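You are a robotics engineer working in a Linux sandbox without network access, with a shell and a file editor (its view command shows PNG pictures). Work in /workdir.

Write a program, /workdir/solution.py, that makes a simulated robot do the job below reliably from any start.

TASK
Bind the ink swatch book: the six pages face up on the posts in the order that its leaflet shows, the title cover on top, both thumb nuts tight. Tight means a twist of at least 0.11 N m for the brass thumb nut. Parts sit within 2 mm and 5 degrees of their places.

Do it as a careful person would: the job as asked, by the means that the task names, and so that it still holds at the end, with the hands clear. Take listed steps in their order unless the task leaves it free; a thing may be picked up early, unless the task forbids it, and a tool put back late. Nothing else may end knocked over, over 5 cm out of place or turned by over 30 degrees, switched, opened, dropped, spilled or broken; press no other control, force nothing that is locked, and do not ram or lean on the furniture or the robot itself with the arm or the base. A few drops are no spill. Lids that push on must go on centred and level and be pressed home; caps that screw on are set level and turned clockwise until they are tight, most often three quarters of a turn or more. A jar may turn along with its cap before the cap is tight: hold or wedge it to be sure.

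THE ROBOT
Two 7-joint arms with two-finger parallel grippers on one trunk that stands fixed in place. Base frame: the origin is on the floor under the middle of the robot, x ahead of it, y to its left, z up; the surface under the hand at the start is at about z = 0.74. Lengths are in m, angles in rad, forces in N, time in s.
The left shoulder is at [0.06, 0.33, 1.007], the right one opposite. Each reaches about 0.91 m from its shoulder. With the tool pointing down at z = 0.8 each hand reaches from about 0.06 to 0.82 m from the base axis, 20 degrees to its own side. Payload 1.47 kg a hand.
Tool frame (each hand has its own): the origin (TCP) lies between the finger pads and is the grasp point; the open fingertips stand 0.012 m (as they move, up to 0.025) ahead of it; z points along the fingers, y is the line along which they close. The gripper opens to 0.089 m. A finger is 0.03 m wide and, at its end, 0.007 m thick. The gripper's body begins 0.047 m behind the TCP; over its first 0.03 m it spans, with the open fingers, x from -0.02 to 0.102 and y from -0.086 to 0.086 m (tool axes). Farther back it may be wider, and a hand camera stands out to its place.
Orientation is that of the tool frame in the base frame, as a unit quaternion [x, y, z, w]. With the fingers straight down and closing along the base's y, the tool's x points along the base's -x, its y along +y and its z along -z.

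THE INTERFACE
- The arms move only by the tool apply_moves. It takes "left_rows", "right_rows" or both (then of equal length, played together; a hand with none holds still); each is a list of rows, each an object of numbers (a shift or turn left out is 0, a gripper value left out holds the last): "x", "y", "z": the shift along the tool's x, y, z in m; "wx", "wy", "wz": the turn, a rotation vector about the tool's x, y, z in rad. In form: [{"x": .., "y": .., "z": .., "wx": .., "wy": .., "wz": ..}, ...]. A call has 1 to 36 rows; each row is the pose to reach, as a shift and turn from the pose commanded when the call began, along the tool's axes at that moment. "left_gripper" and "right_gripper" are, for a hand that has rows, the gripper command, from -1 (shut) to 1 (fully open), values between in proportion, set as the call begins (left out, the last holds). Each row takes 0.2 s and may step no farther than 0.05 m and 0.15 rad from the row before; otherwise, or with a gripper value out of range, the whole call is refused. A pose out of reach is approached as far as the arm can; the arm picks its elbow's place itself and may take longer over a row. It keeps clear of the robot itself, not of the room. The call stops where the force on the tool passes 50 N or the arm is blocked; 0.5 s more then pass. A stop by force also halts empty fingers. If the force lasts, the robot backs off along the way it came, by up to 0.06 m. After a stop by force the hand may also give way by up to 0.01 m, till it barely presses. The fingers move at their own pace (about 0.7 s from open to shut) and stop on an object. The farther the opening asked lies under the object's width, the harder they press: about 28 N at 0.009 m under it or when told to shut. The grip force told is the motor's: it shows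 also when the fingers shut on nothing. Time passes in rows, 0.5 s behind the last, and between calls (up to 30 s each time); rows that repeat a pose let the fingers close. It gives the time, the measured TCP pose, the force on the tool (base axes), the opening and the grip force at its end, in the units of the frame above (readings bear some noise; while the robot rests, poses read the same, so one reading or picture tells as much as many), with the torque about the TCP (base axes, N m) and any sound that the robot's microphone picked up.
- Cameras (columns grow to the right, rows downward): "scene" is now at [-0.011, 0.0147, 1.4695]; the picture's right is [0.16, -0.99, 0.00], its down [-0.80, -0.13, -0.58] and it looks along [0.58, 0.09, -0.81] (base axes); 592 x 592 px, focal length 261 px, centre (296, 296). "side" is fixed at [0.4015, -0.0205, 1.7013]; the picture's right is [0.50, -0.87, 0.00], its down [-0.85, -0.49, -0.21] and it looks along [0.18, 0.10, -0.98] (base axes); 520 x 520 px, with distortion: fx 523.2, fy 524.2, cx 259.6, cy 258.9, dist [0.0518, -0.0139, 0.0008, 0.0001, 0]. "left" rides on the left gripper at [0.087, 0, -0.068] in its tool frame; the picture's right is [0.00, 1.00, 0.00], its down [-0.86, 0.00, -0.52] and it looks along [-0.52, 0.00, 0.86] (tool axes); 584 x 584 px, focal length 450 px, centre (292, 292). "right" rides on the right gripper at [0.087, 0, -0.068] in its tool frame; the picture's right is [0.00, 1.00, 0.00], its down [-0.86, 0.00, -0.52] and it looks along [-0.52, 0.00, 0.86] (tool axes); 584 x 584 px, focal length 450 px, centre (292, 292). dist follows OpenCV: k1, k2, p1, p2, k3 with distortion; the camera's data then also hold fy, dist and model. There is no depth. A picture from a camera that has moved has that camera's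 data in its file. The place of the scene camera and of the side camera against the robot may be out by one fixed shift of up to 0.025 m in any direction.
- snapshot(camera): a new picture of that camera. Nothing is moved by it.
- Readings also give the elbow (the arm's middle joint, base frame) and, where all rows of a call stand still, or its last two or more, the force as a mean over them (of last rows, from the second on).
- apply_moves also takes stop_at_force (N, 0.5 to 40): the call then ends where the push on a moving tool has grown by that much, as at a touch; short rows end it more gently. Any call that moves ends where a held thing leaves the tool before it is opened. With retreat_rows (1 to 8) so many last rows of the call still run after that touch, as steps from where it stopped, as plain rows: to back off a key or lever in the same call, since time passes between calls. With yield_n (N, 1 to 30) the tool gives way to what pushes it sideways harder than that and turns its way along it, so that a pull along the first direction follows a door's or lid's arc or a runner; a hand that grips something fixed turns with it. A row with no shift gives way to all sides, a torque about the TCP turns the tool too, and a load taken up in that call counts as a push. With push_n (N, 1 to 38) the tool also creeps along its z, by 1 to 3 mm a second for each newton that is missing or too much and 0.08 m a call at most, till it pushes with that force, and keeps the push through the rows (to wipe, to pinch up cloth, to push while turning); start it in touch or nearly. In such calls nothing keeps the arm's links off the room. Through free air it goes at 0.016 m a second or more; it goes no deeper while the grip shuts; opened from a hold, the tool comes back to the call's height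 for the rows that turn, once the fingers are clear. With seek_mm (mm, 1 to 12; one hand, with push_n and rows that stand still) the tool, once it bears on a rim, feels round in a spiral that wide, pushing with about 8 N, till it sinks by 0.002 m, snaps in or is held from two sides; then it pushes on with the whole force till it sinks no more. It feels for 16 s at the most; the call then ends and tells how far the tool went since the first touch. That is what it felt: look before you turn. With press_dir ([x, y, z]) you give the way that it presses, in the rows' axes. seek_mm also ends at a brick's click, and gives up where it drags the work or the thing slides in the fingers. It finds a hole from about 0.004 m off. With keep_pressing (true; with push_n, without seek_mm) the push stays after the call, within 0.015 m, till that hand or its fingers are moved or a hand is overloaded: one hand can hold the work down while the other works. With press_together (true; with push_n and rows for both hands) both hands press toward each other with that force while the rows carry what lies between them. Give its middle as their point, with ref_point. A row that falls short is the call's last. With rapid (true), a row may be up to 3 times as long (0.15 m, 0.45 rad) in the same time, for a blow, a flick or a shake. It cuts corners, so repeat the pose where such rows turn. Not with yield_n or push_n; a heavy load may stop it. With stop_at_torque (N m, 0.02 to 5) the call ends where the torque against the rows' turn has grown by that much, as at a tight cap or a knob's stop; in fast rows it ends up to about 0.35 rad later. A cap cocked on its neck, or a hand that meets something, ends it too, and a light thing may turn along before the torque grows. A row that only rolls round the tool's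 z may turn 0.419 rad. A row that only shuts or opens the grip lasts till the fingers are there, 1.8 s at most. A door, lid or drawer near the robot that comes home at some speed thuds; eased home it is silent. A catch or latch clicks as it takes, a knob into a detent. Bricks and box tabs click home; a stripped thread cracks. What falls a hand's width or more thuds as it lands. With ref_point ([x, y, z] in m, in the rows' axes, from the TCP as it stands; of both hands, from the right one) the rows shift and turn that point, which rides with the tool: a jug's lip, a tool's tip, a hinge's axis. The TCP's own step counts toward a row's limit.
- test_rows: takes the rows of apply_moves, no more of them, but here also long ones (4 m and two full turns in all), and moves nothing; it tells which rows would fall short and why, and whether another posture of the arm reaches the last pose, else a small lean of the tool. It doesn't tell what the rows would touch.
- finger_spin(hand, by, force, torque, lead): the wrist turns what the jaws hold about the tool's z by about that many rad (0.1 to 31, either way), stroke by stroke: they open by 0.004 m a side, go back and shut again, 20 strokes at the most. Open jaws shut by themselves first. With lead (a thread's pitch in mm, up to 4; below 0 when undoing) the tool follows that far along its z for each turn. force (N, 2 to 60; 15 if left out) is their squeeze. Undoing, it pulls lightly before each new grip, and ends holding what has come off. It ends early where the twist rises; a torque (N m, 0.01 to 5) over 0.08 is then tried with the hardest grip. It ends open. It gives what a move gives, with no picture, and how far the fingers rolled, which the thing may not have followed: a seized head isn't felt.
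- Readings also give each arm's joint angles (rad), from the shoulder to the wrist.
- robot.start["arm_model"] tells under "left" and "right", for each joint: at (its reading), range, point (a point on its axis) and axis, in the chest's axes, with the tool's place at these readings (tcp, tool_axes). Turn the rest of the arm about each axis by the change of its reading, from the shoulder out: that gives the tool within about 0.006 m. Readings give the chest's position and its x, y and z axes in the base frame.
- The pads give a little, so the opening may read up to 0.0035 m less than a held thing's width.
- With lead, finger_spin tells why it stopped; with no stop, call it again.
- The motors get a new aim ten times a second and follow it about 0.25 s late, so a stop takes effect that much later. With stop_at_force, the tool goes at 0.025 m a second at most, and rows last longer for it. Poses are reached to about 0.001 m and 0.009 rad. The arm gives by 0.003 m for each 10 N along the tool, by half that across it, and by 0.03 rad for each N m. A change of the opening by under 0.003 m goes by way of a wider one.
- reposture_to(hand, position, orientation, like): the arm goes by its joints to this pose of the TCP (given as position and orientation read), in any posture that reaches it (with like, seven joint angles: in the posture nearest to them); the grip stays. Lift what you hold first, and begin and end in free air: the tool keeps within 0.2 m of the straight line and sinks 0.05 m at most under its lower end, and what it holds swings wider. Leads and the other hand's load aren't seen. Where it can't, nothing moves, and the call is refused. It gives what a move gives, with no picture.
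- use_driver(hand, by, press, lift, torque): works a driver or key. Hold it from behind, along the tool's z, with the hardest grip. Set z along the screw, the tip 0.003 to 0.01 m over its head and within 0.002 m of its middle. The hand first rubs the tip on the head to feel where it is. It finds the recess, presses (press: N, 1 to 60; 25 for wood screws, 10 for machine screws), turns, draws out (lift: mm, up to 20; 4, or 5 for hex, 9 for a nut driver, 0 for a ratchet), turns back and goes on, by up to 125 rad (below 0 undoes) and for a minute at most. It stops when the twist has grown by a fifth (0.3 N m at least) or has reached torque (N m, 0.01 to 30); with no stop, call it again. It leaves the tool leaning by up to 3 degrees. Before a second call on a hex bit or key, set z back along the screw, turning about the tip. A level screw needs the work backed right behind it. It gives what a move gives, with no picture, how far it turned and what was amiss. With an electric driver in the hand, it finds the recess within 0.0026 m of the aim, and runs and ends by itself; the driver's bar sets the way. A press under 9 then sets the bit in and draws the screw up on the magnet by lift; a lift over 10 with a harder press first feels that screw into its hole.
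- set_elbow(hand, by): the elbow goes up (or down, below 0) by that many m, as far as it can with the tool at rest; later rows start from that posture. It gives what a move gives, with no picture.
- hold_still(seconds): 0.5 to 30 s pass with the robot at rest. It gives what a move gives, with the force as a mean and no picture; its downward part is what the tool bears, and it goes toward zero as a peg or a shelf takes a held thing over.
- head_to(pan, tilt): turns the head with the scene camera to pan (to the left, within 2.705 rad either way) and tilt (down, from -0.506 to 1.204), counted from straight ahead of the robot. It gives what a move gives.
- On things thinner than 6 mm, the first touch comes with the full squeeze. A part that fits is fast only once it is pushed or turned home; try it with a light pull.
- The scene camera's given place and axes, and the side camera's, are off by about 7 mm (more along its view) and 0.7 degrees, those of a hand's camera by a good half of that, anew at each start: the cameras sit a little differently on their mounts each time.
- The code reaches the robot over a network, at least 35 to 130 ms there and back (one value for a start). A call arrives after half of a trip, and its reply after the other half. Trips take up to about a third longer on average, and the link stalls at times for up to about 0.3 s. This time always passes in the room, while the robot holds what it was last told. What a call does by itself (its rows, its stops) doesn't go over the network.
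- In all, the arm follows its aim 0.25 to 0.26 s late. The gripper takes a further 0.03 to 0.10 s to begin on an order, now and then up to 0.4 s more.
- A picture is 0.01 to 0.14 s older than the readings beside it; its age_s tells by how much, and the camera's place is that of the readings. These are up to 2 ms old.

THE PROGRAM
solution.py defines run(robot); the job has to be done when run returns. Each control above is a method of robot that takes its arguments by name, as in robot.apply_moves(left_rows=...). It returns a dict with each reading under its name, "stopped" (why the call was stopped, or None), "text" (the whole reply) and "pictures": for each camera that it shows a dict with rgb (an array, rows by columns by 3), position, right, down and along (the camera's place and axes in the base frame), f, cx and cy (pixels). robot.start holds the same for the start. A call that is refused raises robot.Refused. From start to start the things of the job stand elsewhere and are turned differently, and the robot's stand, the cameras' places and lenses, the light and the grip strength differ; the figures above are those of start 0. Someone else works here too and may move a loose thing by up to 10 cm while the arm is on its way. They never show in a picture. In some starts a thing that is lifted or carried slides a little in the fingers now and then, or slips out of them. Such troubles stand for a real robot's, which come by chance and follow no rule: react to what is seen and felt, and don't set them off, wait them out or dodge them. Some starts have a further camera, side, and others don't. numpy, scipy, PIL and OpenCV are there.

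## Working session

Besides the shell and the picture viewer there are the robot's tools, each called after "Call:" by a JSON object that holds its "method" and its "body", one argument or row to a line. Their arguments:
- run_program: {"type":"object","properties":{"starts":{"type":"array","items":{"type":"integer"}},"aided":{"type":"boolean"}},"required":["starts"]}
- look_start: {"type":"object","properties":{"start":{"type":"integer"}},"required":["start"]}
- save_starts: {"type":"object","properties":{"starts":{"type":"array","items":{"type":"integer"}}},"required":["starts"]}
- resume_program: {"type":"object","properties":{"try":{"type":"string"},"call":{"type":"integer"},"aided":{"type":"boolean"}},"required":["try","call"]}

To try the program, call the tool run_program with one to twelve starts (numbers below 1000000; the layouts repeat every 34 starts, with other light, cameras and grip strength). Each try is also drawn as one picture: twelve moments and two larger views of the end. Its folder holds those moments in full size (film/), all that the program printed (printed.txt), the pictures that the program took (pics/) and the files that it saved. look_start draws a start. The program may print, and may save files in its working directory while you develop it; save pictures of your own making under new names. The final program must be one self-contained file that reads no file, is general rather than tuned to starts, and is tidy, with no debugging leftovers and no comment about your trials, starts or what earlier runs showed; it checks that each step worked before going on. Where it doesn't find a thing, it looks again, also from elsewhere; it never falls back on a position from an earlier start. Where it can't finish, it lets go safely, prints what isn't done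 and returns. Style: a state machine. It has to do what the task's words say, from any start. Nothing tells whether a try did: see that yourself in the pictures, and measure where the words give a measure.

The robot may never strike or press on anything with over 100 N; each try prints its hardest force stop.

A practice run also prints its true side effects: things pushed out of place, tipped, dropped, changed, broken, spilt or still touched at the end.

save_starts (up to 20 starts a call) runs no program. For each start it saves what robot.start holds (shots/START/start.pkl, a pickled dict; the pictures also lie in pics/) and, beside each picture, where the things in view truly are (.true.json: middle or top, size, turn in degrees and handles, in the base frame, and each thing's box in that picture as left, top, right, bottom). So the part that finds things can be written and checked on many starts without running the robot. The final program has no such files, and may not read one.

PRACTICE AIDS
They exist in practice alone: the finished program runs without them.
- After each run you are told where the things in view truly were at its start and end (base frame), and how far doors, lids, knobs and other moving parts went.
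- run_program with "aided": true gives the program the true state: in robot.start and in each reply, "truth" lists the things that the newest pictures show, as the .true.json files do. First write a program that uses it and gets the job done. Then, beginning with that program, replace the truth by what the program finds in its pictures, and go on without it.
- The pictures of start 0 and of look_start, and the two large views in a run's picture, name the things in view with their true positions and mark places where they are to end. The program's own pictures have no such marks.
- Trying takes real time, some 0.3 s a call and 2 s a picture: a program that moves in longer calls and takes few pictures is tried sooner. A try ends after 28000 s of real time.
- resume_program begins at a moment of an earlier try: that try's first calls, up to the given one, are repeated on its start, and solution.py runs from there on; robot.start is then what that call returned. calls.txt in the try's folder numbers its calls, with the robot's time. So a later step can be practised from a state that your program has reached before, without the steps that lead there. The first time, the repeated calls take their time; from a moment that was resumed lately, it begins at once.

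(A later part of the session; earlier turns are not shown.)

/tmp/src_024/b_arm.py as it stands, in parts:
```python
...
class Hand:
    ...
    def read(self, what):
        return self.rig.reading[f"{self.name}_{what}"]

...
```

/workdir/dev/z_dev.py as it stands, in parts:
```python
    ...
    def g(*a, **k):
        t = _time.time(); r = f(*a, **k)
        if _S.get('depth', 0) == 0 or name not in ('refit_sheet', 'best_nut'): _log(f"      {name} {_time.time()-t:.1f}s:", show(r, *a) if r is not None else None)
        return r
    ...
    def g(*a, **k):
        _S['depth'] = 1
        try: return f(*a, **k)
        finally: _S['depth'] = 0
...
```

Call:
{"method": "run_program", "body": {
  "starts": [374,382,394,405],
  "aided": true
}}

```text
start 374: the program ran to its end; ended at 872 s after 475 calls; force stops 0; side effects: none; picture: runs/026_start374/film.png
truly, at the start (base frame, m): black swatch page middle [0.59, -0.13, 0.761], turned 3.0 degrees; purple swatch page middle [0.59, 0.185, 0.761], turned -2.0 degrees; blue swatch page middle [0.59, -0.215, 0.761], turned 178.0 degrees; teal swatch page middle [0.59, 0.355, 0.761], turned 1.0 degrees; green swatch page middle [0.59, 0.27, 0.761], turned -178.0 degrees; red swatch page middle [0.59, -0.045, 0.761], turned -3.0 degrees; title cover middle [0.71, 0.15, 0.761], turned -93.0 degrees; brass thumb nut middle [0.515, 0.103, 0.757], turned 52.0 degrees; brass thumb nut middle [0.716, -0.152, 0.757], turned 66.0 degrees; post cover middle [0.6, 0.07, 0.767], turned -90.0 degrees; grey project board middle [0.635, 0.07, 0.75], turned -90.0 degrees
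truly, at the end (base frame, m): black swatch page middle [0.591, 0.133, 0.759], turned 156.0 degrees; purple swatch page middle [0.591, 0.132, 0.762], turned 156.0 degrees; blue swatch page middle [0.591, 0.133, 0.764], turned 156.0 degrees; teal swatch page middle [0.591, 0.133, 0.767], turned 156.0 degrees; green swatch page middle [0.592, 0.133, 0.769], turned 156.0 degrees; red swatch page middle [0.591, 0.133, 0.771], turned 156.0 degrees; title cover middle [0.591, 0.133, 0.774], turned 156.0 degrees; brass thumb nut middle [0.613, 0.105, 0.781], turned -127.0 degrees; brass thumb nut middle [0.555, 0.13, 0.781], turned -70.0 degrees; grey project board middle [0.636, 0.072, 0.75], turned -90.0 degrees; post cover middle [0.591, 0.133, 0.77], turned 156.0 degrees; swatch book leaflet middle [0.926, 0.033, 0.873], turned -90.0 degrees; address label middle [0.576, 0.76, 0.815], turned -90.0 degrees; label feeder middle [0.616, 0.76, 0.777], turned -90.0 degrees

start 382: the program ran to its end; ended at 1045 s after 555 calls; force stops 0; side effects: none; picture: runs/026_start382/film.png
truly, at the start (base frame, m): black swatch page middle [0.59, -0.28, 0.761], turned 3.0 degrees; purple swatch page middle [0.59, 0.035, 0.761], turned -2.0 degrees; blue swatch page middle [0.59, -0.365, 0.761], turned 178.0 degrees; teal swatch page middle [0.59, 0.205, 0.761], turned 1.0 degrees; green swatch page middle [0.59, 0.12, 0.761], turned -178.0 degrees; red swatch page middle [0.59, -0.195, 0.761], turned -3.0 degrees; title cover middle [0.71, 0.0, 0.761], turned -93.0 degrees; brass thumb nut middle [0.667, -0.153, 0.757], turned 91.0 degrees; brass thumb nut middle [0.513, -0.141, 0.757], turned 62.0 degrees; post cover middle [0.6, -0.08, 0.767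], turned -90.0 degrees; grey project board middle [0.635, -0.08, 0.75], turned -90.0 degrees
truly, at the end (base frame, m): black swatch page middle [0.6, -0.079, 0.756], turned -91.0 degrees; purple swatch page middle [0.6, -0.079, 0.759], turned -91.0 degrees; blue swatch page middle [0.6, -0.08, 0.761], turned -91.0 degrees; teal swatch page middle [0.6, -0.079, 0.764], turned -91.0 degrees; green swatch page middle [0.6, -0.079, 0.766], turned -91.0 degrees; red swatch page middle [0.6, -0.079, 0.768], turned -91.0 degrees; title cover middle [0.599, -0.079, 0.771], turned -92.0 degrees; brass thumb nut middle [0.616, -0.111, 0.778], turned 44.0 degrees; brass thumb nut middle [0.617, -0.047, 0.778], turned -19.0 degrees; address label middle [0.575, 0.61, 0.815], turned -90.0 degrees; label feeder middle [0.616, 0.61, 0.777], turned -90.0 degrees; post cover middle [0.6, -0.079, 0.767], turned -91.0 degrees; grey project board middle [0.635, -0.08, 0.75], turned -91.0 degrees

start 394: the program ran to its end; ended at 772 s after 433 calls; force stops 0; side effects: none; picture: runs/026_start394/film.png
truly, at the start (base frame, m): black swatch page middle [0.59, -0.18, 0.761], turned 3.0 degrees; purple swatch page middle [0.59, 0.135, 0.761], turned -2.0 degrees; blue swatch page middle [0.59, -0.265, 0.761], turned 178.0 degrees; teal swatch page middle [0.59, 0.305, 0.761], turned 1.0 degrees; green swatch page middle [0.59, 0.22, 0.761], turned -178.0 degrees; red swatch page middle [0.59, -0.095, 0.761], turned -3.0 degrees; title cover middle [0.71, 0.1, 0.761], turned -93.0 degrees; brass thumb nut middle [0.695, 0.24, 0.757], turned 139.0 degrees; brass thumb nut middle [0.537, 0.007, 0.757], turned -126.0 degrees; post cover middle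 [0.6, 0.02, 0.767], turned -90.0 degrees; grey project board middle [0.635, 0.02, 0.75], turned -90.0 degrees
truly, at the end (base frame, m): black swatch page middle [0.592, 0.086, 0.759], turned 159.0 degrees; purple swatch page middle [0.593, 0.086, 0.762], turned 158.0 degrees; blue swatch page middle [0.593, 0.087, 0.764], turned 159.0 degrees; teal swatch page middle [0.593, 0.086, 0.767], turned 159.0 degrees; green swatch page middle [0.592, 0.086, 0.769], turned 159.0 degrees; red swatch page middle [0.592, 0.086, 0.771], turned 159.0 degrees; title cover middle [0.593, 0.087, 0.774], turned 159.0 degrees; brass thumb nut middle [0.557, 0.082, 0.781], turned -17.0 degrees; brass thumb nut middle [0.617, 0.059, 0.781], turned 70.0 degrees; grey project board middle [0.64, 0.021, 0.75], turned -91.0 degrees; post cover middle [0.593, 0.086, 0.77], turned 159.0 degrees; swatch book leaflet middle [0.913, 0.135, 0.873], turned -95.0 degrees

start 405: the program ran to its end; ended at 1094 s after 575 calls; force stops 0; side effects: none; picture: runs/026_start405/film.png
truly, at the start (base frame, m): black swatch page middle [0.54, -0.13, 0.761], turned 3.0 degrees; purple swatch page middle [0.54, 0.185, 0.761], turned -2.0 degrees; blue swatch page middle [0.54, -0.215, 0.761], turned 178.0 degrees; teal swatch page middle [0.54, 0.355, 0.761], turned 1.0 degrees; green swatch page middle [0.54, 0.27, 0.761], turned -178.0 degrees; red swatch page middle [0.54, -0.045, 0.761], turned -3.0 degrees; title cover middle [0.66, 0.15, 0.761], turned -93.0 degrees; brass thumb nut middle [0.454, -0.018, 0.75], turned -90.0 degrees; brass thumb nut middle [0.685, -0.088, 0.757], turned -144.0 degrees; post cover middle [0.55, 0.07, 0.767], turned -90.0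 degrees; grey project board middle [0.585, 0.07, 0.75], turned -90.0 degrees; swatch book leaflet middle [0.829, -0.002, 0.873], turned -88.0 degrees
truly, at the end (base frame, m): black swatch page middle [0.549, 0.07, 0.756], turned -90.0 degrees; purple swatch page middle [0.55, 0.07, 0.759], turned -90.0 degrees; blue swatch page middle [0.55, 0.07, 0.761], turned -90.0 degrees; teal swatch page middle [0.55, 0.07, 0.764], turned -90.0 degrees; green swatch page middle [0.549, 0.07, 0.766], turned -90.0 degrees; red swatch page middle [0.55, 0.07, 0.768], turned -90.0 degrees; title cover middle [0.55, 0.07, 0.771], turned -90.0 degrees; brass thumb nut middle [0.566, 0.102, 0.778], turned -132.0 degrees; brass thumb nut middle [0.567, 0.038, 0.778], turned 173.0 degrees; address label middle [0.525, 0.76, 0.815], turned -90.0 degrees; label feeder middle [0.566, 0.76, 0.777], turned -90.0 degrees; swatch book leaflet middle [0.829, -0.002, 0.873], turned -88.0 degrees; post cover middle [0.55, 0.07, 0.767], turned -90.0 degrees; grey project board middle [0.585, 0.07, 0.75], turned -90.0 degrees
```

```bash
cd /workdir; for d in runs/026_*; do echo $d; grep -h "LADDER\|SPINS\|RECOVER\|^CLEAR\|^INSPECT" $d/log.txt | cut -c1-420; done
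```

```text
runs/026_start374
INSPECT 1 t716 c292 real749
CLEAR 1 t730 c299 real760
      LADDER 0 -1 g28 -6:-0.08 -11:-0.08 -17:-0.06 -23:0.01 -28:-0.05 -34:-0.01 -40:-0.02 -45:-0.01 -51:-0.01 -57:-0.04 -63:-0.05 -68:0.00 -74:-0.01 -80:-0.02 -86:-0.04 -91:-0.01 -98:-0.04 -103:-0.04
      LADDER 0 1 g28 -97:0.02 -91:0.00 -85:0.07 -80:0.05 -74:0.05 -68:0.06 -62:0.06 -57:0.12 -51:0.13 -45:0.16 -39:0.14 -34:0.23 -28:0.17 -23:0.19 -17:0.19 -11:0.19 -5:0.02 1:0.00 6:0.02 12:0.00
      LADDER 0 1 g28 15:0.09 21:0.05 27:0.01 33:0.04 38:-0.03 44:0.05 50:0.07 56:0.00 61:0.04 67:0.09 73:0.11 78:0.05 84:0.01 89:0.12 95:0.10 101:0.08 107:0.11 112:0.19 118:0.22 123:0.20
      LADDER 0 1 g28 61:0.10 67:0.06 73:0.08 78:0.09 84:0.11 90:0.16 96:0.17 101:0.14 107:0.20 113:0.17 118:0.19 124:0.18 130:0.24 135:0.22 141:0.22 145:0.33 149:0.37 152:0.33 156:0.41 158:0.52
runs/026_start382
INSPECT 1 t696 c293 real715
CLEAR 1 t709 c300 real726
      LADDER 0 -1 g23 0:-0.14 -2:-0.11 -8:-0.09 -13:-0.05 -18:-0.02 -24:0.01 -30:0.00 -35:-0.03 -41:-0.03 -47:-0.01 -52:0.01 -58:-0.02 -64:0.02 -70:-0.01 -76:-0.02 -81:-0.01 -87:-0.02 -92:-0.02 -99:0.00 -104:-0.01
      LADDER 0 1 g23 -97:0.01 -91:0.03 -86:0.01 -80:0.05 -75:0.04 -69:0.06 -63:0.07 -57:0.12 -52:0.11 -46:0.11 -41:0.09 -36:0.05 -33:0.09 -29:0.12 -25:0.13 -20:0.14 -16:0.09 -13:0.13 -10:0.13 -7:0.13
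      LADDER 0 1 g23 -8:0.10 -6:0.12 -3:0.12 2:0.22 4:0.17 5:0.12 7:0.13 9:0.16 12:0.22 14:0.21 16:0.21 18:0.21 18:0.17 20:0.20 22:0.14 24:0.19 26:0.23 28:0.23 29:0.24 31:0.23
      LADDER 0 1 g23 32:0.01 32:0.15 32:0.14 32:0.22 33:0.27 34:0.24 35:0.24 36:0.28 37:0.25 39:0.27 42:0.37 45:0.27 47:0.23 49:0.18 50:0.15 53:0.16 54:0.16 55:0.20 56:0.17 57:0.21
      LADDER 1 -1 g23 -4:-0.13 -10:-0.11 -15:-0.09 -20:-0.05 -26:-0.06 -31:-0.03 -37:-0.02 -43:-0.02 -48:0.02 -54:-0.03 -60:-0.03 -66:0.00 -71:-0.01 -77:-0.01 -83:-0.01 -88:-0.01 -94:-0.01 -100:-0.03 -106:-0.04
      SPINS 0.04: -29 1.117 the twist at the wrist rose to the torqu | 0.06: -19 0.035 the twist at the wrist rose to the torqu | 0.08: -14 0.035 the twist at the wrist rose to the torqu | 0.1: -11 0.035 the twist at the wrist rose to the torqu | 0.12: -7 0.035 the twist at the wrist rose to the torqu | 0.14: -2 0.035 the twist at the wrist rose to the torqu | 0.16: 5 0.925 the twist at the wrist rose to the torqu | 
runs/026_start394
INSPECT 1 t637 c250 real659
CLEAR 1 t648 c256 real671
      LADDER 0 -1 g28 -1:-0.10 -4:-0.12 -9:-0.10 -14:-0.11 -20:-0.06 -26:-0.03 -31:-0.01 -37:-0.08 -43:-0.03 -49:-0.02 -54:-0.03 -60:-0.01 -67:-0.02 -72:-0.03 -78:-0.02 -84:-0.03 -89:-0.03 -95:-0.04 -101:-0.04
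      LADDER 0 1 g28 -96:0.06 -91:0.07 -85:0.02 -79:-0.02 -74:0.00 -68:-0.01 -63:0.04 -57:0.03 -51:0.03 -46:0.00 -39:0.01 -34:0.02 -28:-0.01 -23:0.03 -17:0.03 -11:-0.02 -5:0.05 0:-0.03 6:0.03 -167:0.03
      LADDER 0 1 g28 -20:-0.03 -15:-0.02 -8:0.03 -3:0.03 3:0.02 8:0.05 14:0.04 20:0.07 26:0.05 32:0.05 180:0.04 186:0.04 192:0.03 197:0.00 203:0.04 209:-0.01 213:0.06 215:0.04 83:0.02 89:0.07
      LADDER 0 1 g27 216:0.00 87:0.01 92:0.12 95:0.15 100:0.15 100:0.16 102:0.14 102:0.12 104:0.11 106:0.11 111:0.22 113:0.18 116:0.26 120:0.28 126:0.31 127:0.26 130:0.25 131:0.23 132:0.10 133:0.13
runs/026_start405
INSPECT 1 t714 c301 real731
CLEAR 1 t725 c307 real744
      LADDER 0 -1 g28 0:-0.07 -1:-0.05 -1:-0.11 -3:-0.08 -9:-0.07 -15:-0.07 -21:-0.04 -26:-0.01 -32:0.01 -38:-0.06 -43:-0.02 -49:0.00 -55:0.01 -60:-0.02 -66:0.02 -72:0.02 -78:-0.03 -83:0.00 -89:0.01 -95:0.02
      LADDER 0 -1 g28 -100:0.02 -106:0.01
      LADDER 0 1 g28 -101:0.01 -95:0.03 -89:0.03 -83:0.05 -78:-0.01 -72:0.01 -66:0.01 -61:0.06 -54:-0.01 -49:0.00 -43:-0.01 -37:0.01 -32:0.02 -26:0.05 -20:0.07 -15:0.08 -13:0.04 -12:0.13 -7:0.11 -4:0.09
      LADDER 0 1 g28 -3:0.11 -3:0.09 -2:0.06 -2:0.11 -1:0.11 3:0.15 4:0.11 3:0.07 4:0.06 4:0.09 4:0.14 5:0.07 5:0.11 6:0.12 6:0.09 6:0.11 6:0.06 6:0.09 6:0.08 7:0.10
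      LADDER 0 1 g29 8:0.09 8:0.05 8:0.12 8:0.12 8:0.11 9:0.13 9:0.14 9:0.12 9:0.07 10:0.04 10:0.11 10:0.13 10:0.06 11:0.11 11:0.15 11:0.11 11:0.07 11:0.07 11:0.08 12:0.13
      LADDER 1 -1 g29 -1:-0.10 -1:-0.04 -2:-0.14 -6:-0.09 -11:-0.04 -16:-0.03 -22:-0.12 -28:-0.02 -33:-0.06 -39:-0.03 -45:-0.03 -50:-0.01 -56:0.01 -62:-0.02 -68:0.01 -74:-0.02 -80:-0.04 -85:-0.01 -91:-0.02 -97:-0.02
      LADDER 1 -1 g28 -103:0.02
      SPINS 0.04: -36 1.117 the twist at the wrist rose to the torqu | 0.06: -29 0.035 the twist at the wrist rose to the torqu | 0.08: -18 0.035 the twist at the wrist rose to the torqu | 0.1: -10 0.035 the twist at the wrist rose to the torqu | 0.12: -5 0.035 the twist at the wrist rose to the torqu | 0.14: -2 0.035 the twist at the wrist rose to the torqu | 0.16: 2 0.192 the twist at the wrist rose to the torqu | 
```

```bash
cd /workdir; for d in runs/026_start382 runs/026_start405; do grep -h "SPINS" $d/log.txt | sed 's/the twist at the wrist rose to the torqu/ROSE/g'; grep -A1 "finger" $d/log.txt | tail -30 | cut -c1-250 | sed 's/el\[.*by=/by=/; s/the twist at the wrist rose to the torque asked for/ROSE/g' | grep -v "^--" | paste - - | cut -c1-260; done; awk '/^CLEAR/{f=1} f' runs/026_start382/log.txt | grep "apply_" | sed -n '22,90p' | cut -c1-95 | awk 'NR%3==0'
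```

```text
      SPINS 0.04: -29 1.117 ROSE | 0.06: -19 0.035 ROSE | 0.08: -14 0.035 ROSE | 0.1: -11 0.035 ROSE | 0.12: -7 0.035 ROSE | 0.14: -2 0.035 ROSE | 0.16: 5 0.925 ROSE | 0.16: 8 0.035 ROSE | 0.2: 13 3.543 ROSE | 0.3: 16 4.136 it turns too hard, or the strokes slip, 
    c424 t888 finger r n0 [ 616.5 -111.9  801.4] y125 p-0 r-0 o30.8 g0 F[-0.6 -0.7  0.6] by=6.0 force=15 torque=0.04 lead=0.8 STOP ROSE	      >> fingers rolled: 1.117 | strokes: 3 | stopped: ROSE [0.03, 0.01, 0.0]
    c425 t891 apply_ r n11 [ 617.5 -111.1  801.2] y-159 p0 r-0 o30.2 g0 F[0.1 0.3 0. ] el[ 26.2 -26.2 121.3] q[0.3 0.6 0.1 0. ] gripper=-0.33 	    c426 t902 finger r n0 [ 617.9 -111.4  801.1] y-167 p0 r-0 o29.4 g0 F[ 1.   0.7 -0.4] by=6.0 force=15 torque=0.06 
      >> fingers rolled: 0.035 | strokes: 2 | stopped: ROSE [0.02, 0.04, 0.02]	    c427 t903 apply_ r n3 [ 617.  -111.4  801.3] y-159 p0 r-0 o29.4 g0 F[ 0.  -0.2  0. ] el[ 26.5 -26.3 121.5] q[0.3 0.6 0.1 0.1] gripper=-0.33 
    c428 t914 finger r n0 [ 617.5 -111.8  801.2] y-163 p0 r-0 o30.2 g0 F[0.5 0.4 0.5] by=6.0 force=15 torque=0.08 lead=0.8 STOP ROSE	      >> fingers rolled: 0.035 | strokes: 2 | stopped: ROSE [-0.02, 0.02, 0.01]
    c429 t915 apply_ r n2 [ 617.1 -111.1  801.2] y-159 p0 r-0 o30.2 g0 F[ 0.  -0.7 -0.1] el[ 26.7 -26.2 121.3] q[0.3 0.6 0.1 0. ] gripper=-0.33 	    c430 t926 finger r n0 [ 617.5 -111.3  801.5] y-166 p0 r0 o30.9 g0 F[ 0.1  0.2 -0.1] by=6.0 force=15 torque=0.1 
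      >> fingers rolled: 0.035 | strokes: 2 | stopped: ROSE [0.0, -0.03, -0.02]	    c431 t927 apply_ r n2 [ 617.6 -111.   801.3] y-158 p0 r0 o30.1 g0 F[-0.1 -0.2 -0.1] el[ 26.3 -26.5 121.3] q[0.3 0.6 0.1 0. ] gripper=-0.33 
    c432 t939 finger r n0 [ 618.6 -111.2  801.3] y-172 p-0 r0 o30.8 g0 F[-0.4 -0.8 -0.1] by=6.0 force=15 torque=0.12 lead=0.8 STOP ROSE	      >> fingers rolled: 0.035 | strokes: 2 | stopped: ROSE [0.01, -0.02, 0.01]
    c433 t940 apply_ r n3 [ 616.9 -111.7  801.9] y-159 p0 r0 o30.0 g0 F[ 0.3  0.  -0.4] el[ 26.5 -26.4 121.5] q[0.3 0.6 0.1 0. ] gripper=-0.33 	    c434 t952 finger r n0 [ 617.  -111.4  801.8] y-177 p0 r0 o30.6 g0 F[0.5 0.9 0.6] by=6.0 force=15 torque=0.14 lea
      >> fingers rolled: 0.035 | strokes: 2 | stopped: ROSE [-0.01, -0.01, -0.02]	    c435 t953 apply_ r n4 [ 617.2 -111.5  800.6] y-158 p0 r0 o29.2 g0 F[ 0.4  0.  -0.2] el[ 26.3 -26.5 121.5] q[0.3 0.6 0.1 0. ] gripper=-0.33 
    c436 t970 finger r n0 [ 616.3 -112.6  800.3] y-159 p-0 r-0 o31.1 g0 F[-0.8  0.9  0.7] by=6.0 force=15 torque=0.16 lead=0.8 STOP ROSE	      >> fingers rolled: 0.925 | strokes: 2 | stopped: ROSE [0.01, -0.01, 0.04]
    c437 t971 apply_ r n2 [ 617.3 -111.3  801.5] y-159 p-0 r-0 o30.0 g0 F[ 0.   0.1 -0.9] el[ 26.6 -26.3 121.5] q[0.3 0.6 0.1 0. ] gripper=-0.33 	    c438 t983 finger r n0 [ 617.8 -111.4  801.7] y-165 p-0 r0 o30.0 g0 F[0.2 0.5 0.6] by=6.0 force=15 torque=0.16 
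      >> fingers rolled: 0.035 | strokes: 2 | stopped: ROSE [-0.04, -0.01, -0.02]	    c439 t984 apply_ r n2 [ 617.7 -111.3  801.7] y-159 p-0 r0 o30.0 g0 F[ 1.1 -0.1  1. ] el[ 26.3 -26.2 121.6] q[0.3 0.6 0.1 0.1] gripper=-0.33 
    c440 t1010 finger r n0 [ 616.5 -112.1  800.9] y159 p0 r-0 o30.7 g0 F[ 1.2 -0.3 -0.4] by=6.0 force=15 torque=0.2 lead=0.8 STOP ROSE	      >> fingers rolled: 3.543 | strokes: 4 | stopped: ROSE [0.03, 0.0, 0.01]
    c441 t1012 apply_ r n7 [ 617.6 -111.3  801.9] y-158 p0 r0 o30.7 g0 F[0.2 0.6 0.5] el[ 26.3 -26.3 121.6] q[0.3 0.6 0.1 0.1] gripper=-0.33 	    c442 t1041 finger r n0 [ 616.3 -112.2  801. ] y105 p0 r0 o29.3 g0 F[ 0.2  1.5 -0.3] by=6.0 force=15 torque=0.3 lea
      >> fingers rolled: 4.136 | strokes: 4 | stopped: it turns too hard, or the strokes slip, at about 0.24 N m [0.03, 0.0, -0.01]	      SPINS 0.04: -29 1.117 the twist at the wrist rose to the torqu | 0.06: -19 0.035 the twist at the wrist rose to the torqu 
      SPINS 0.04: -36 1.117 ROSE | 0.06: -29 0.035 ROSE | 0.08: -18 0.035 ROSE | 0.1: -10 0.035 ROSE | 0.12: -5 0.035 ROSE | 0.14: -2 0.035 ROSE | 0.16: 2 0.192 ROSE | 0.16: 3 0.192 ROSE | 0.2: 12 6.004 - | 0.3: 13 3.944 it turns too hard, or the strokes slip, 
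    c440 t917 finger r n0 [566.6  36.8 801.4] y151 p0 r0 o29.5 g0 F[-0.4 -0.1  0.1] by=6.0 force=15 torque=0.04 lead=0.8 STOP ROSE	      >> fingers rolled: 1.117 | strokes: 3 | stopped: ROSE [0.05, -0.03, 0.0]
    c441 t920 apply_ r n10 [567.8  37.2 801.6] y-144 p-0 r-0 o29.5 g0 F[ 0.4  0.3 -0.1] el[ 26.  -20.9 119.3] q[0.5 0.7 0.2 0.1] gripper=-0.33 	    c442 t931 finger r n0 [567.9  37.6 801.7] y-154 p-0 r-0 o30.8 g0 F[0.4 0.  0.4] by=6.0 force=15 torque=0.06 lead
      >> fingers rolled: 0.035 | strokes: 2 | stopped: ROSE [0.0, -0.04, -0.02]	    c443 t932 apply_ r n3 [566.8  36.9 801. ] y-144 p-0 r-0 o30.1 g0 F[-0.6 -0.1 -0.3] el[ 26.  -21.1 119.6] q[0.5 0.7 0.2 0.1] gripper=-0.33 
    c444 t944 finger r n0 [567.   37.1 801. ] y-154 p-0 r-0 o30.5 g0 F[ 0.1  0.9 -0.4] by=6.0 force=15 torque=0.08 lead=0.8 STOP ROSE	      >> fingers rolled: 0.035 | strokes: 2 | stopped: ROSE [-0.01, 0.01, 0.01]
    c445 t945 apply_ r n3 [567.3  38.6 800.9] y-144 p-0 r-0 o29.4 g0 F[-0.3  0.  -0.3] el[ 26.2 -21.2 118.9] q[0.5 0.7 0.2 0.1] gripper=-0.33 	    c446 t956 finger r n0 [567.8  37.9 800.9] y-151 p-0 r-0 o29.4 g0 F[ 0.5 -0.5  0.5] by=6.0 force=15 torque=0.1 lea
      >> fingers rolled: 0.035 | strokes: 2 | stopped: ROSE [0.0, 0.01, -0.01]	    c447 t957 apply_ r n2 [567.1  38.4 801.1] y-144 p0 r-0 o29.4 g0 F[-0.4 -0.2 -0.4] el[ 26.4 -20.8 119.2] q[0.5 0.7 0.2 0.1] gripper=-0.33 
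    c448 t968 finger r n0 [567.8  37.8 801.1] y-156 p0 r-0 o29.4 g0 F[ 0.9 -0.3 -0.4] by=6.0 force=15 torque=0.12 lead=0.8 STOP ROSE	      >> fingers rolled: 0.035 | strokes: 2 | stopped: ROSE [0.0, -0.01, -0.01]
    c449 t970 apply_ r n3 [567.6  37.9 801.2] y-144 p-0 r-0 o29.4 g0 F[ 0.2 -0.2 -0.7] el[ 26.1 -20.9 119.4] q[0.5 0.7 0.2 0.1] gripper=-0.33 	    c450 t982 finger r n0 [567.7  37.8 801.2] y-161 p-0 r-0 o29.4 g0 F[ 0.3 -0.1 -0.3] by=6.0 force=15 torque=0.14 le
      >> fingers rolled: 0.035 | strokes: 2 | stopped: ROSE [-0.01, 0.01, -0.01]	    c451 t983 apply_ r n4 [566.8  37.5 802.2] y-144 p-0 r-0 o29.4 g0 F[-0.2 -0.9  0. ] el[ 25.8 -21.2 119.3] q[0.5 0.7 0.2 0.1] gripper=-0.33 
    c452 t994 finger r n0 [567.2  37.2 802.5] y-166 p-0 r-0 o30.2 g0 F[ 0.  -0.2  0.2] by=6.0 force=15 torque=0.16 lead=0.8 STOP ROSE	      >> fingers rolled: 0.192 | strokes: 2 | stopped: ROSE [0.01, -0.01, 0.02]
    c453 t996 apply_ r n4 [566.9  38.1 800.9] y-144 p0 r-0 o30.2 g0 F[ 0.5 -0.6 -0.8] el[ 26.3 -21.3 119. ] q[0.5 0.7 0.2 0.1] gripper=-0.33 	    c454 t1007 finger r n0 [567.4  37.7 800.9] y-168 p0 r0 o30.2 g0 F[-0.6  0.  -0.1] by=6.0 force=15 torque=0.16 lead
      >> fingers rolled: 0.192 | strokes: 2 | stopped: ROSE [0.01, -0.02, 0.0]	    c455 t1009 apply_ r n5 [568.   38.3 801.4] y-144 p0 r0 o30.2 g0 F[0.4 0.3 0.4] el[ 26.2 -20.8 119.1] q[0.5 0.7 0.2 0.1] gripper=-0.33 
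    c456 t1059 finger r n0 [565.5  37.5 801.2] y-139 p0 r0 o30.2 g0 F[-0.4  0.3 -0.3] by=6.0 force=15 torque=0.2 lead=0.8 	      >> fingers rolled: 6.004 | strokes: 7 [0.01, 0.01, -0.01]
    c457 t1060 apply_ r n2 [567.6  38.1 801.2] y-144 p0 r-0 o30.2 g0 F[-0.6 -0.2  0.4] el[ 26.  -21.2 119.3] q[0.5 0.7 0.2 0.1] gripper=-0.33 	    c458 t1090 finger r n0 [566.3  37.3 800.7] y130 p0 r0 o30.8 g0 F[ 0.6 -0.8 -1.2] by=6.0 force=15 torque=0.3 lead=
      >> fingers rolled: 3.944 | strokes: 4 | stopped: it turns too hard, or the strokes slip, at about 0.23 N m [0.01, 0.03, 0.01]	      SPINS 0.04: -36 1.117 the twist at the wrist rose to the torqu | 0.06: -29 0.035 the twist at the wrist rose to the torqu 
    c325 t743 apply_ r n3 [617.  -47.7 801.3] y-96 p0 r0 o19.6 g23 F[-2.4  1.9  4.5] el[ 28.3 -
    c328 t747 apply_ r n1 [618.4 -49.2 799.7] y-96 p0 r-0 o19.5 g23 F[-1.8  0.5  1.4] el[ 28.7 
    c331 t750 apply_ r n3 [617.8 -48.9 800.6] y-113 p0 r-0 o19.5 g23 F[-2.9 -4.6 -1.4] el[ 28.2
    c334 t754 apply_ r n3 [617.4 -48.5 801.1] y-130 p0 r0 o19.5 g23 F[-0.6 -6.  -1.1] el[ 27.9 
    c337 t758 apply_ r n3 [617.1 -47.9 800.8] y-147 p0 r0 o19.5 g23 F[-3.4 -7.7 -0.8] el[ 27.3 
    c340 t761 apply_ r n3 [617.4 -47.3 801.1] y-165 p-0 r-0 o19.5 g22 F[-4.5 -6.  -1. ] el[ 27.
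    c343 t765 apply_ r n3 [618.  -47.8 801.9] y178 p-0 r0 o19.9 g23 F[-1.8 -2.8 -0.8] el[ 26.7 
    c346 t769 apply_ r n3 [618.  -48.1 801.5] y161 p-0 r0 o19.9 g23 F[ 1.2 -2.5  1.7] el[ 26.5 
    c349 t773 apply_ r n1 [617.6 -48.7 801.5] y150 p-0 r-0 o29.6 g0 F[0.  0.2 0.3] el[ 26.1 -22
    c352 t779 apply_ r n3 [617.4 -45.8 800.8] y-101 p-0 r-0 o19.8 g23 F[ 6.5  1.9 -0.9] el[ 28.
    c355 t783 apply_ r n3 [617.9 -48.9 801.6] y-119 p-0 r0 o19.8 g23 F[8.2 4.8 1.2] el[ 28.1 -2
    c358 t787 apply_ r n3 [618.5 -49.4 801.4] y-136 p-0 r0 o19.8 g23 F[10.7  1.6  1.9] el[ 27.6
    c361 t790 apply_ r n3 [617.2 -49.1 800.9] y-153 p0 r0 o19.8 g23 F[11.  -2.2  3.2] el[ 27.3 
    c364 t794 apply_ r n3 [616.9 -47.8 800.6] y-170 p0 r0 o19.8 g23 F[10.  -3.4  2.8] el[ 26.9 
    c367 t798 apply_ r n3 [617.1 -48.1 800.1] y173 p0 r-0 o19.8 g23 F[ 8.1 -4.5  1.6] el[ 26.6 
    c370 t802 apply_ r n3 [617.1 -49.5 800.2] y155 p0 r0 o19.5 g23 F[ 4.5 -6.9  1.1] el[ 26.2 -
    c373 t808 apply_ r n16 [614.1 -40.5 802.1] y-96 p-1 r-1 o30.1 g1 F[-1.3  1.   0.8] el[ 28.6
    c376 t812 apply_ r n3 [616.9 -43.7 803.8] y-107 p-0 r-0 o21.2 g23 F[-12.1  10.   10.8] el[ 
    c379 t815 apply_ r n3 [615.9 -48.2 802.6] y-124 p0 r-0 o21.1 g23 F[-21.5   8.8  21.3] el[ 2
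    c382 t819 apply_ r n3 [617.1 -49.5 800.6] y-142 p0 r0 o20.3 g22 F[-27.    0.9  27.2] el[ 27
    c385 t823 apply_ r n3 [618.4 -49.  799.4] y-159 p0 r0 o20.1 g23 F[-21.    1.5  18.9] el[ 27
    c388 t827 apply_ r n3 [618.8 -48.7 798.8] y-176 p0 r-0 o19.5 g22 F[-7.6  5.4  6.2] el[ 27.2
    c391 t830 apply_ r n3 [617.9 -49.1 800.1] y167 p0 r0 o20.0 g23 F[-1.4  2.2  0.2] el[ 26.7 -
```

```bash
cd /workdir; for s in 374 394; do echo $s; awk '/^CLEAR/{f=1} f' runs/026_start$s/log.txt | grep "apply_" | sed -n '1,50p' | cut -c1-95 | awk 'NR%2==0'; done
```

```text
374
    c302 t736 apply_ r n9 [616.9 102.  800. ] y-142 p0 r-0 o29.4 g0 F[-0.5 -0.1 -0.1] el[ 29.  
    c304 t739 apply_ r n1 [616.6 102.  802. ] y160 p-0 r-0 o19.9 g28 F[-0.7 -0.8 -0.9] el[ 28.1
    c306 t742 apply_ r n3 [616.3 102.3 802.1] y172 p0 r-0 o19.9 g28 F[ 3.7 -1.4  1.3] el[ 28.4 
    c308 t745 apply_ r n3 [616.3 102.5 802. ] y-176 p-0 r0 o19.9 g28 F[ 2.1 -1.3  3.1] el[ 28.6
    c310 t748 apply_ r n3 [616.2 102.5 802. ] y-165 p-0 r-0 o19.9 g28 F[ 2.2 -0.9  5. ] el[ 28.
    c312 t751 apply_ r n3 [616.1 102.6 801.9] y-154 p-0 r0 o19.9 g28 F[ 4.1 -0.4  4.6] el[ 28.8
    c314 t754 apply_ r n3 [616.1 102.7 801.9] y-142 p-0 r-0 o19.9 g29 F[-1.6 -0.9  7.9] el[ 29.
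    c316 t756 apply_ r n3 [616.2 102.7 801.8] y-131 p-0 r0 o19.9 g28 F[-1.3  0.2  8.4] el[ 29.3
    c318 t759 apply_ r n3 [616.1 102.8 801.7] y-119 p0 r0 o19.9 g28 F[0.9 1.1 6.9] el[ 29.5 -17
    c320 t762 apply_ r n3 [616.  102.8 801.6] y-108 p0 r0 o19.9 g27 F[0.3 2.2 7.2] el[ 29.4 -17
    c322 t765 apply_ r n3 [615.9 102.6 801.5] y-96 p-0 r-0 o19.9 g28 F[2.1 5.  6.6] el[ 29.3 -1
    c324 t768 apply_ r n3 [616.9  99.7 798.1] y-85 p0 r-0 o30.3 g1 F[-1.   2.6  5.6] el[ 29.6 -
    c326 t770 apply_ r n3 [616.2  99.5 799. ] y-91 p0 r-0 o19.7 g28 F[-3.1 -2.5  7. ] el[ 29.6 
    c328 t773 apply_ r n3 [616.1 100.2 799. ] y-103 p0 r0 o19.7 g28 F[-4.1 -6.6  0.9] el[ 29.2 
    c330 t776 apply_ r n3 [616.5 101.7 801.3] y-113 p-0 r-0 o19.7 g28 F[ 0.2 -5.1 -1.2] el[ 29.
    c332 t778 apply_ r n3 [616.5 102.1 801.1] y-125 p0 r-0 o19.7 g28 F[-2.3 -7.6 -1.5] el[ 29.5
    c334 t781 apply_ r n3 [615.7 102.6 801.3] y-136 p-0 r-0 o19.7 g27 F[-2.5 -6.4 -0.3] el[ 29.
    c336 t784 apply_ r n3 [615.4 102.8 801.4] y-148 p-0 r-0 o19.7 g28 F[-2.2 -4.3 -1.6] el[ 29.
    c338 t787 apply_ r n3 [615.6 103.2 801.1] y-159 p0 r-0 o19.7 g28 F[-4.5 -3.5 -1.2] el[ 28.6
    c340 t790 apply_ r n3 [615.4 103.2 800.8] y-171 p0 r-0 o19.7 g28 F[-6.6 -3.4 -0.8] el[ 28.7
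    c342 t792 apply_ r n3 [621.3 101.9 805.8] y177 p-1 r-1 o19.7 g28 F[-0.1  0.2 -0.6] el[ 28.5
    c344 t795 apply_ r n3 [616.7 101.  801.9] y167 p-0 r0 o19.7 g28 F[-0.2  0.4 -0.6] el[ 28.6 
    c346 t798 apply_ r n1 [615.8 102.2 801.7] y160 p-0 r-0 o29.4 g0 F[0.4 0.5 2.3] el[ 28.  -15
    c348 t803 apply_ r n1 [616.  102.6 801.8] y-85 p-0 r0 o19.6 g28 F[1.1 0.4 1.2] el[ 29.9 -17
    c350 t805 apply_ r n3 [616.  102.5 801.8] y-96 p-0 r0 o19.6 g28 F[ 0.3 -1.1  3.6] el[ 29.6 
394
    c259 t655 apply_ l n9 [617.4  53.2 801.6] y154 p-0 r0 o29.8 g0 F[-0.2  0.7 -0.4] el[ 27.3  
    c261 t658 apply_ l n1 [617.1  52.5 802.2] y96 p-0 r-0 o20.0 g28 F[0.7 0.3 0.3] el[ 28.   26
    c263 t660 apply_ l n3 [617.3  52.1 801.9] y108 p0 r-0 o19.6 g28 F[ 2.  -2.5  1.7] el[ 28.  
    c265 t663 apply_ l n3 [617.5  52.4 802. ] y119 p-0 r0 o19.6 g27 F[ 0.8 -2.3  1.9] el[ 27.9 
    c267 t665 apply_ l n3 [617.5  52.6 801.9] y130 p-0 r-0 o19.6 g28 F[ 3.  -4.2  1.8] el[ 27.6
    c269 t668 apply_ l n3 [617.7  53.1 801.8] y142 p-0 r0 o19.6 g28 F[ 5.2 -2.8  1.8] el[ 27.2 
    c271 t670 apply_ l n3 [617.8  53.2 801.8] y154 p-0 r0 o19.6 g28 F[ 2.  -0.7  2.5] el[ 27.1 
    c273 t672 apply_ l n3 [617.6  53.2 801.7] y165 p-0 r-0 o19.6 g28 F[ 4.6 -1.   3.7] el[ 26.8
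    c275 t675 apply_ l n3 [617.5  52.9 801.7] y177 p0 r-0 o19.6 g28 F[ 5.7 -0.7  2.8] el[ 26.7 
    c277 t677 apply_ l n3 [617.5  53.  801.7] y-172 p0 r-0 o19.6 g28 F[5.4 1.5 3.9] el[ 26.6  2
    c279 t679 apply_ l n3 [617.5  53.1 801.6] y-161 p0 r0 o19.6 g28 F[4.9 2.5 3.5] el[ 26.1  22
    c281 t682 apply_ l n1 [617.2  53.2 801.4] y-155 p-0 r-0 o30.1 g0 F[0.7 0.2 0.3] el[ 26.1  2
    c283 t684 apply_ l n1 [612.5  48.8 799. ] y-149 p1 r0 o20.0 g28 F[-0.4  1.9  0.2] el[ 26.1 
    c285 t686 apply_ l n3 [615.5  51.3 801.1] y-161 p1 r0 o20.0 g28 F[-7.4 -1.1 -1.6] el[ 26.4 
    c287 t689 apply_ l n3 [616.7  53.4 801.8] y-172 p-0 r0 o20.0 g28 F[ 0.1  0.  -0.2] el[ 26.2
    c289 t691 apply_ l n3 [617.5  52.7 801.6] y176 p0 r-0 o20.0 g28 F[-0.2 -0.4  0.5] el[ 26.5 
    c291 t694 apply_ l n3 [618.6  52.3 801.5] y165 p0 r-0 o20.0 g28 F[ 0.1  0.9 -0.4] el[ 27.1 
    c293 t696 apply_ l n3 [617.3  54.  801.4] y154 p-0 r0 o20.0 g28 F[ 1.3  0.6 -1.1] el[ 27.1 
    c295 t698 apply_ l n3 [617.4  52.4 801.7] y142 p0 r-0 o20.0 g28 F[ 0.4 -1.3 -0.2] el[ 27.4 
    c297 t701 apply_ l n3 [617.2  52.8 801.9] y131 p0 r0 o20.0 g28 F[-0.7  0.1 -1. ] el[ 27.4  
    c299 t703 apply_ l n3 [617.8  52.7 801.8] y119 p-0 r-0 o20.0 g28 F[ 0.2 -0.7  0.4] el[ 27.9
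    c301 t706 apply_ l n3 [617.4  52.8 801.7] y108 p-0 r0 o20.0 g27 F[ 0.4  0.1 -0.3] el[ 28.  
    c303 t708 apply_ l n3 [617.8  52.1 802.9] y96 p-0 r-0 o20.0 g28 F[-0.4  0.5 -1.5] el[ 28.4 
    c305 t713 apply_ l n16 [616.9  52.4 801.5] y-149 p0 r0 o29.4 g0 F[ 0.3  0.6 -0.6] el[ 26.  
    c307 t715 apply_ l n3 [617.   53.2 801.7] y-155 p0 r-0 o20.3 g28 F[-2.1 -2.9  0.6] el[ 26.2
```

```bash
cd /workdir; cat > dev/t_slip.py <<'EOF'
import re,glob,math,numpy as np
for f in sorted(glob.glob('/workdir/runs/025_*/log.txt')):
    L=open(f).read().split('\n'); i0=next(i for i,l in enumerate(L) if l.startswith('CLEAR'))
    print(f.split('/')[-2])
    for i,l in enumerate(L[i0:],i0):
        if 'TWIST' in l: print('  --')
        if '_torque=' in l and 'STOP' not in l:
            m=re.search(r'n\d+ \[(.*?)\] y(-?\d+) .* o([\d.]+) g(\d+) F\[(.*?)\]',l); p=np.array(m[1].split(),float); y=math.radians(int(m[2])); F=np.array(m[5].split(),float)
            x=np.array([-math.cos(y),-math.sin(y)]); yy=np.array([-math.sin(y),math.cos(y)])
            tq=eval(L[i+1][L[i+1].rindex('['):])
            print(f"   z{p[2]:.1f} o{m[3]} g{m[4]} Fx{F[:2]@x:5.1f} Fy{F[:2]@yy:5.1f} Fz{F[2]:5.1f} tq{tq}")
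EOF
python3 dev/t_slip.py; for d in runs/02[1-4]_*; do if [ -f $d/log.txt ]; then n=$(grep -c "finger " $d/log.txt); s=${d##*start}; [ $n -lt 4 ] && echo $d layout $((s%34)) spins $n; fi; done
```

```text
025_start374
   z799.6 o19.6 g28 Fx  1.2 Fy  0.3 Fz  2.8 tq[-0.01, -0.02, 0.19]
   z799.6 o19.7 g28 Fx  1.5 Fy  1.2 Fz  2.7 tq[-0.05, 0.02, 0.13]
   z799.1 o19.4 g28 Fx  1.2 Fy  2.9 Fz  2.6 tq[-0.05, 0.02, 0.07]
   z798.8 o20.0 g28 Fx -1.0 Fy  2.2 Fz  3.8 tq[-0.03, 0.07, 0.1]
  --
   z799.6 o20.0 g28 Fx  0.3 Fy  2.9 Fz  2.1 tq[-0.08, 0.0, 0.13]
   z799.5 o19.8 g28 Fx -0.3 Fy  5.0 Fz  4.8 tq[-0.06, 0.04, 0.13]
   z798.2 o19.8 g28 Fx  2.5 Fy  3.4 Fz  2.4 tq[-0.17, 0.02, 0.17]
  --
025_start375
   z799.5 o19.5 g28 Fx  0.3 Fy  1.0 Fz  3.0 tq[-0.02, -0.01, 0.11]
   z799.3 o19.3 g28 Fx  0.6 Fy -0.1 Fz  2.4 tq[0.01, 0.03, 0.08]
   z799.3 o19.5 g28 Fx -0.2 Fy  0.7 Fz  3.6 tq[-0.02, -0.03, 0.05]
   z799.6 o20.2 g28 Fx  2.2 Fy  1.2 Fz  3.4 tq[0.03, -0.02, 0.11]
  --
   z799.6 o19.5 g28 Fx  0.6 Fy  2.6 Fz  3.0 tq[-0.04, 0.01, 0.18]
   z799.1 o19.3 g27 Fx -0.7 Fy  2.8 Fz  2.7 tq[-0.04, 0.0, 0.2]
   z798.5 o19.5 g28 Fx  0.2 Fy  0.4 Fz  2.2 tq[0.02, 0.04, 0.17]
  --
025_start379
   z799.3 o20.2 g28 Fx  0.5 Fy  1.9 Fz  3.6 tq[-0.04, -0.01, 0.17]
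   z800.2 o19.8 g28 Fx  0.2 Fy -0.0 Fz  2.1 tq[-0.01, -0.02, 0.14]
   z800.4 o20.1 g27 Fx  0.6 Fy  0.2 Fz  3.3 tq[0.0, 0.01, 0.11]
   z800.2 o20.0 g28 Fx -0.3 Fy -2.1 Fz  2.8 tq[0.01, 0.0, 0.14]
  --
   z801.8 o19.9 g28 Fx  0.1 Fy  1.0 Fz  2.4 tq[0.0, 0.05, 0.15]
   z801.1 o20.2 g28 Fx  0.8 Fy -0.0 Fz  1.8 tq[0.05, -0.02, 0.17]
   z800.4 o19.4 g28 Fx  0.5 Fy  3.4 Fz  2.0 tq[-0.04, 0.04, 0.1]
  --
025_start382
   z798.5 o19.6 g22 Fx  0.4 Fy  2.0 Fz  3.5 tq[0.0, -0.02, 0.07]
   z799.3 o19.4 g23 Fx  1.0 Fy  2.7 Fz  3.6 tq[0.0, 0.01, 0.08]
   z798.9 o19.8 g23 Fx -0.0 Fy  0.8 Fz  3.1 tq[0.02, -0.04, 0.08]
   z798.6 o19.9 g23 Fx -0.6 Fy  0.6 Fz  3.3 tq[0.0, 0.01, 0.08]
  --
   z799.7 o19.9 g23 Fx  1.5 Fy  2.0 Fz  3.3 tq[0.0, -0.02, 0.15]
   z799.5 o19.5 g22 Fx  1.5 Fy  3.3 Fz  3.0 tq[0.0, 0.02, 0.16]
   z799.8 o19.7 g23 Fx  1.1 Fy  2.3 Fz  1.6 tq[-0.02, 0.03, 0.11]
  --
025_start394
   z798.6 o19.5 g28 Fx -0.0 Fy  2.5 Fz  1.4 tq[-0.01, 0.06, 0.08]
   z798.5 o19.9 g28 Fx  0.5 Fy  1.8 Fz  2.3 tq[0.03, 0.05, 0.09]
   z799.1 o19.8 g28 Fx  0.6 Fy -0.2 Fz  3.6 tq[0.01, -0.04, 0.03]
   z798.3 o20.0 g28 Fx  0.2 Fy  0.4 Fz  2.7 tq[-0.02, 0.01, 0.06]
  --
   z799.4 o19.5 g28 Fx  0.7 Fy  1.9 Fz  2.6 tq[-0.01, -0.04, 0.17]
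   z799.2 o19.5 g28 Fx -0.1 Fy -0.1 Fz  3.2 tq[0.0, 0.02, 0.17]
   z800.4 o19.8 g28 Fx  0.9 Fy  1.8 Fz  2.8 tq[-0.03, 0.01, 0.12]
  --
025_start405
   z797.9 o19.9 g28 Fx -1.0 Fy  0.1 Fz  4.9 tq[-0.02, 0.01, 0.09]
   z797.9 o20.0 g28 Fx  0.5 Fy  2.3 Fz  3.0 tq[-0.1, 0.01, 0.14]
   z797.8 o19.8 g28 Fx  2.2 Fy -3.1 Fz  2.1 tq[0.01, -0.03, 0.09]
  --
   z799.4 o20.1 g28 Fx  0.9 Fy  2.4 Fz  4.1 tq[-0.04, 0.02, 0.07]
   z797.4 o20.1 g28 Fx  2.2 Fy  2.3 Fz  1.0 tq[0.01, -0.03, 0.07]
   z798.8 o19.8 g28 Fx  0.6 Fy  1.8 Fz  2.9 tq[-0.08, -0.02, 0.13]
   z798.5 o20.1 g28 Fx  1.5 Fy  3.5 Fz  3.6 tq[-0.12, 0.04, 0.12]
  --
runs/021_start282 layout 10 spins 0
runs/022_start316 layout 10 spins 0
runs/022_start318 layout 12 spins 0
runs/022_start335 layout 29 spins 3
runs/024_start347 layout 7 spins 3
runs/024_start369 layout 29 spins 3
```

```bash
cd /workdir; cat > /tmp/t.py <<'EOF'
import re,glob,collections
C=collections.Counter(); lean=collections.Counter()
for f in sorted(glob.glob('/workdir/runs/0[12]*/log.txt')):
    cur=None;n=0
    for l in open(f):
        if not l.startswith(' '):
            if cur=='TIGHTEN': C[n]+=1
            cur=l.split()[0]; n=0
        elif '_torque=' in l:
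            n+=1
            p=int(re.search(r' p(-?\d+) r(-?\d+)',l)[1])
            if abs(p)>3: lean[(f.split('/')[-2],int(f.split('start')[1].split('/')[0])%34,cur)]+=1
print(sorted(C.items())); print(lean)
EOF
python3 /tmp/t.py
```

```text
Traceback (most recent call last):
  File "/tmp/t.py", line 8, in <module>
    cur=l.split()[0]; n=0
        ~~~~~~~~~^^^
IndexError: list index out of range
```

```bash
cd /workdir; sed -i 's/cur=l.split()\[0\]/cur=(l.split() or [""])[0]/' /tmp/t.py; python3 /tmp/t.py
```

```text
[(0, 158), (1, 302)]
Counter({('016_start109', 7, 'SPIN_NUT'): 19, ('024_start347', 7, 'SPIN_NUT'): 19, ('024_start369', 29, 'SPIN_NUT'): 19, ('016_start131', 29, 'SPIN_NUT'): 8, ('016_start109', 7, 'TIGHTEN'): 1, ('024_start347', 7, 'TIGHTEN'): 1, ('024_start369', 29, 'TIGHTEN'): 1})
```

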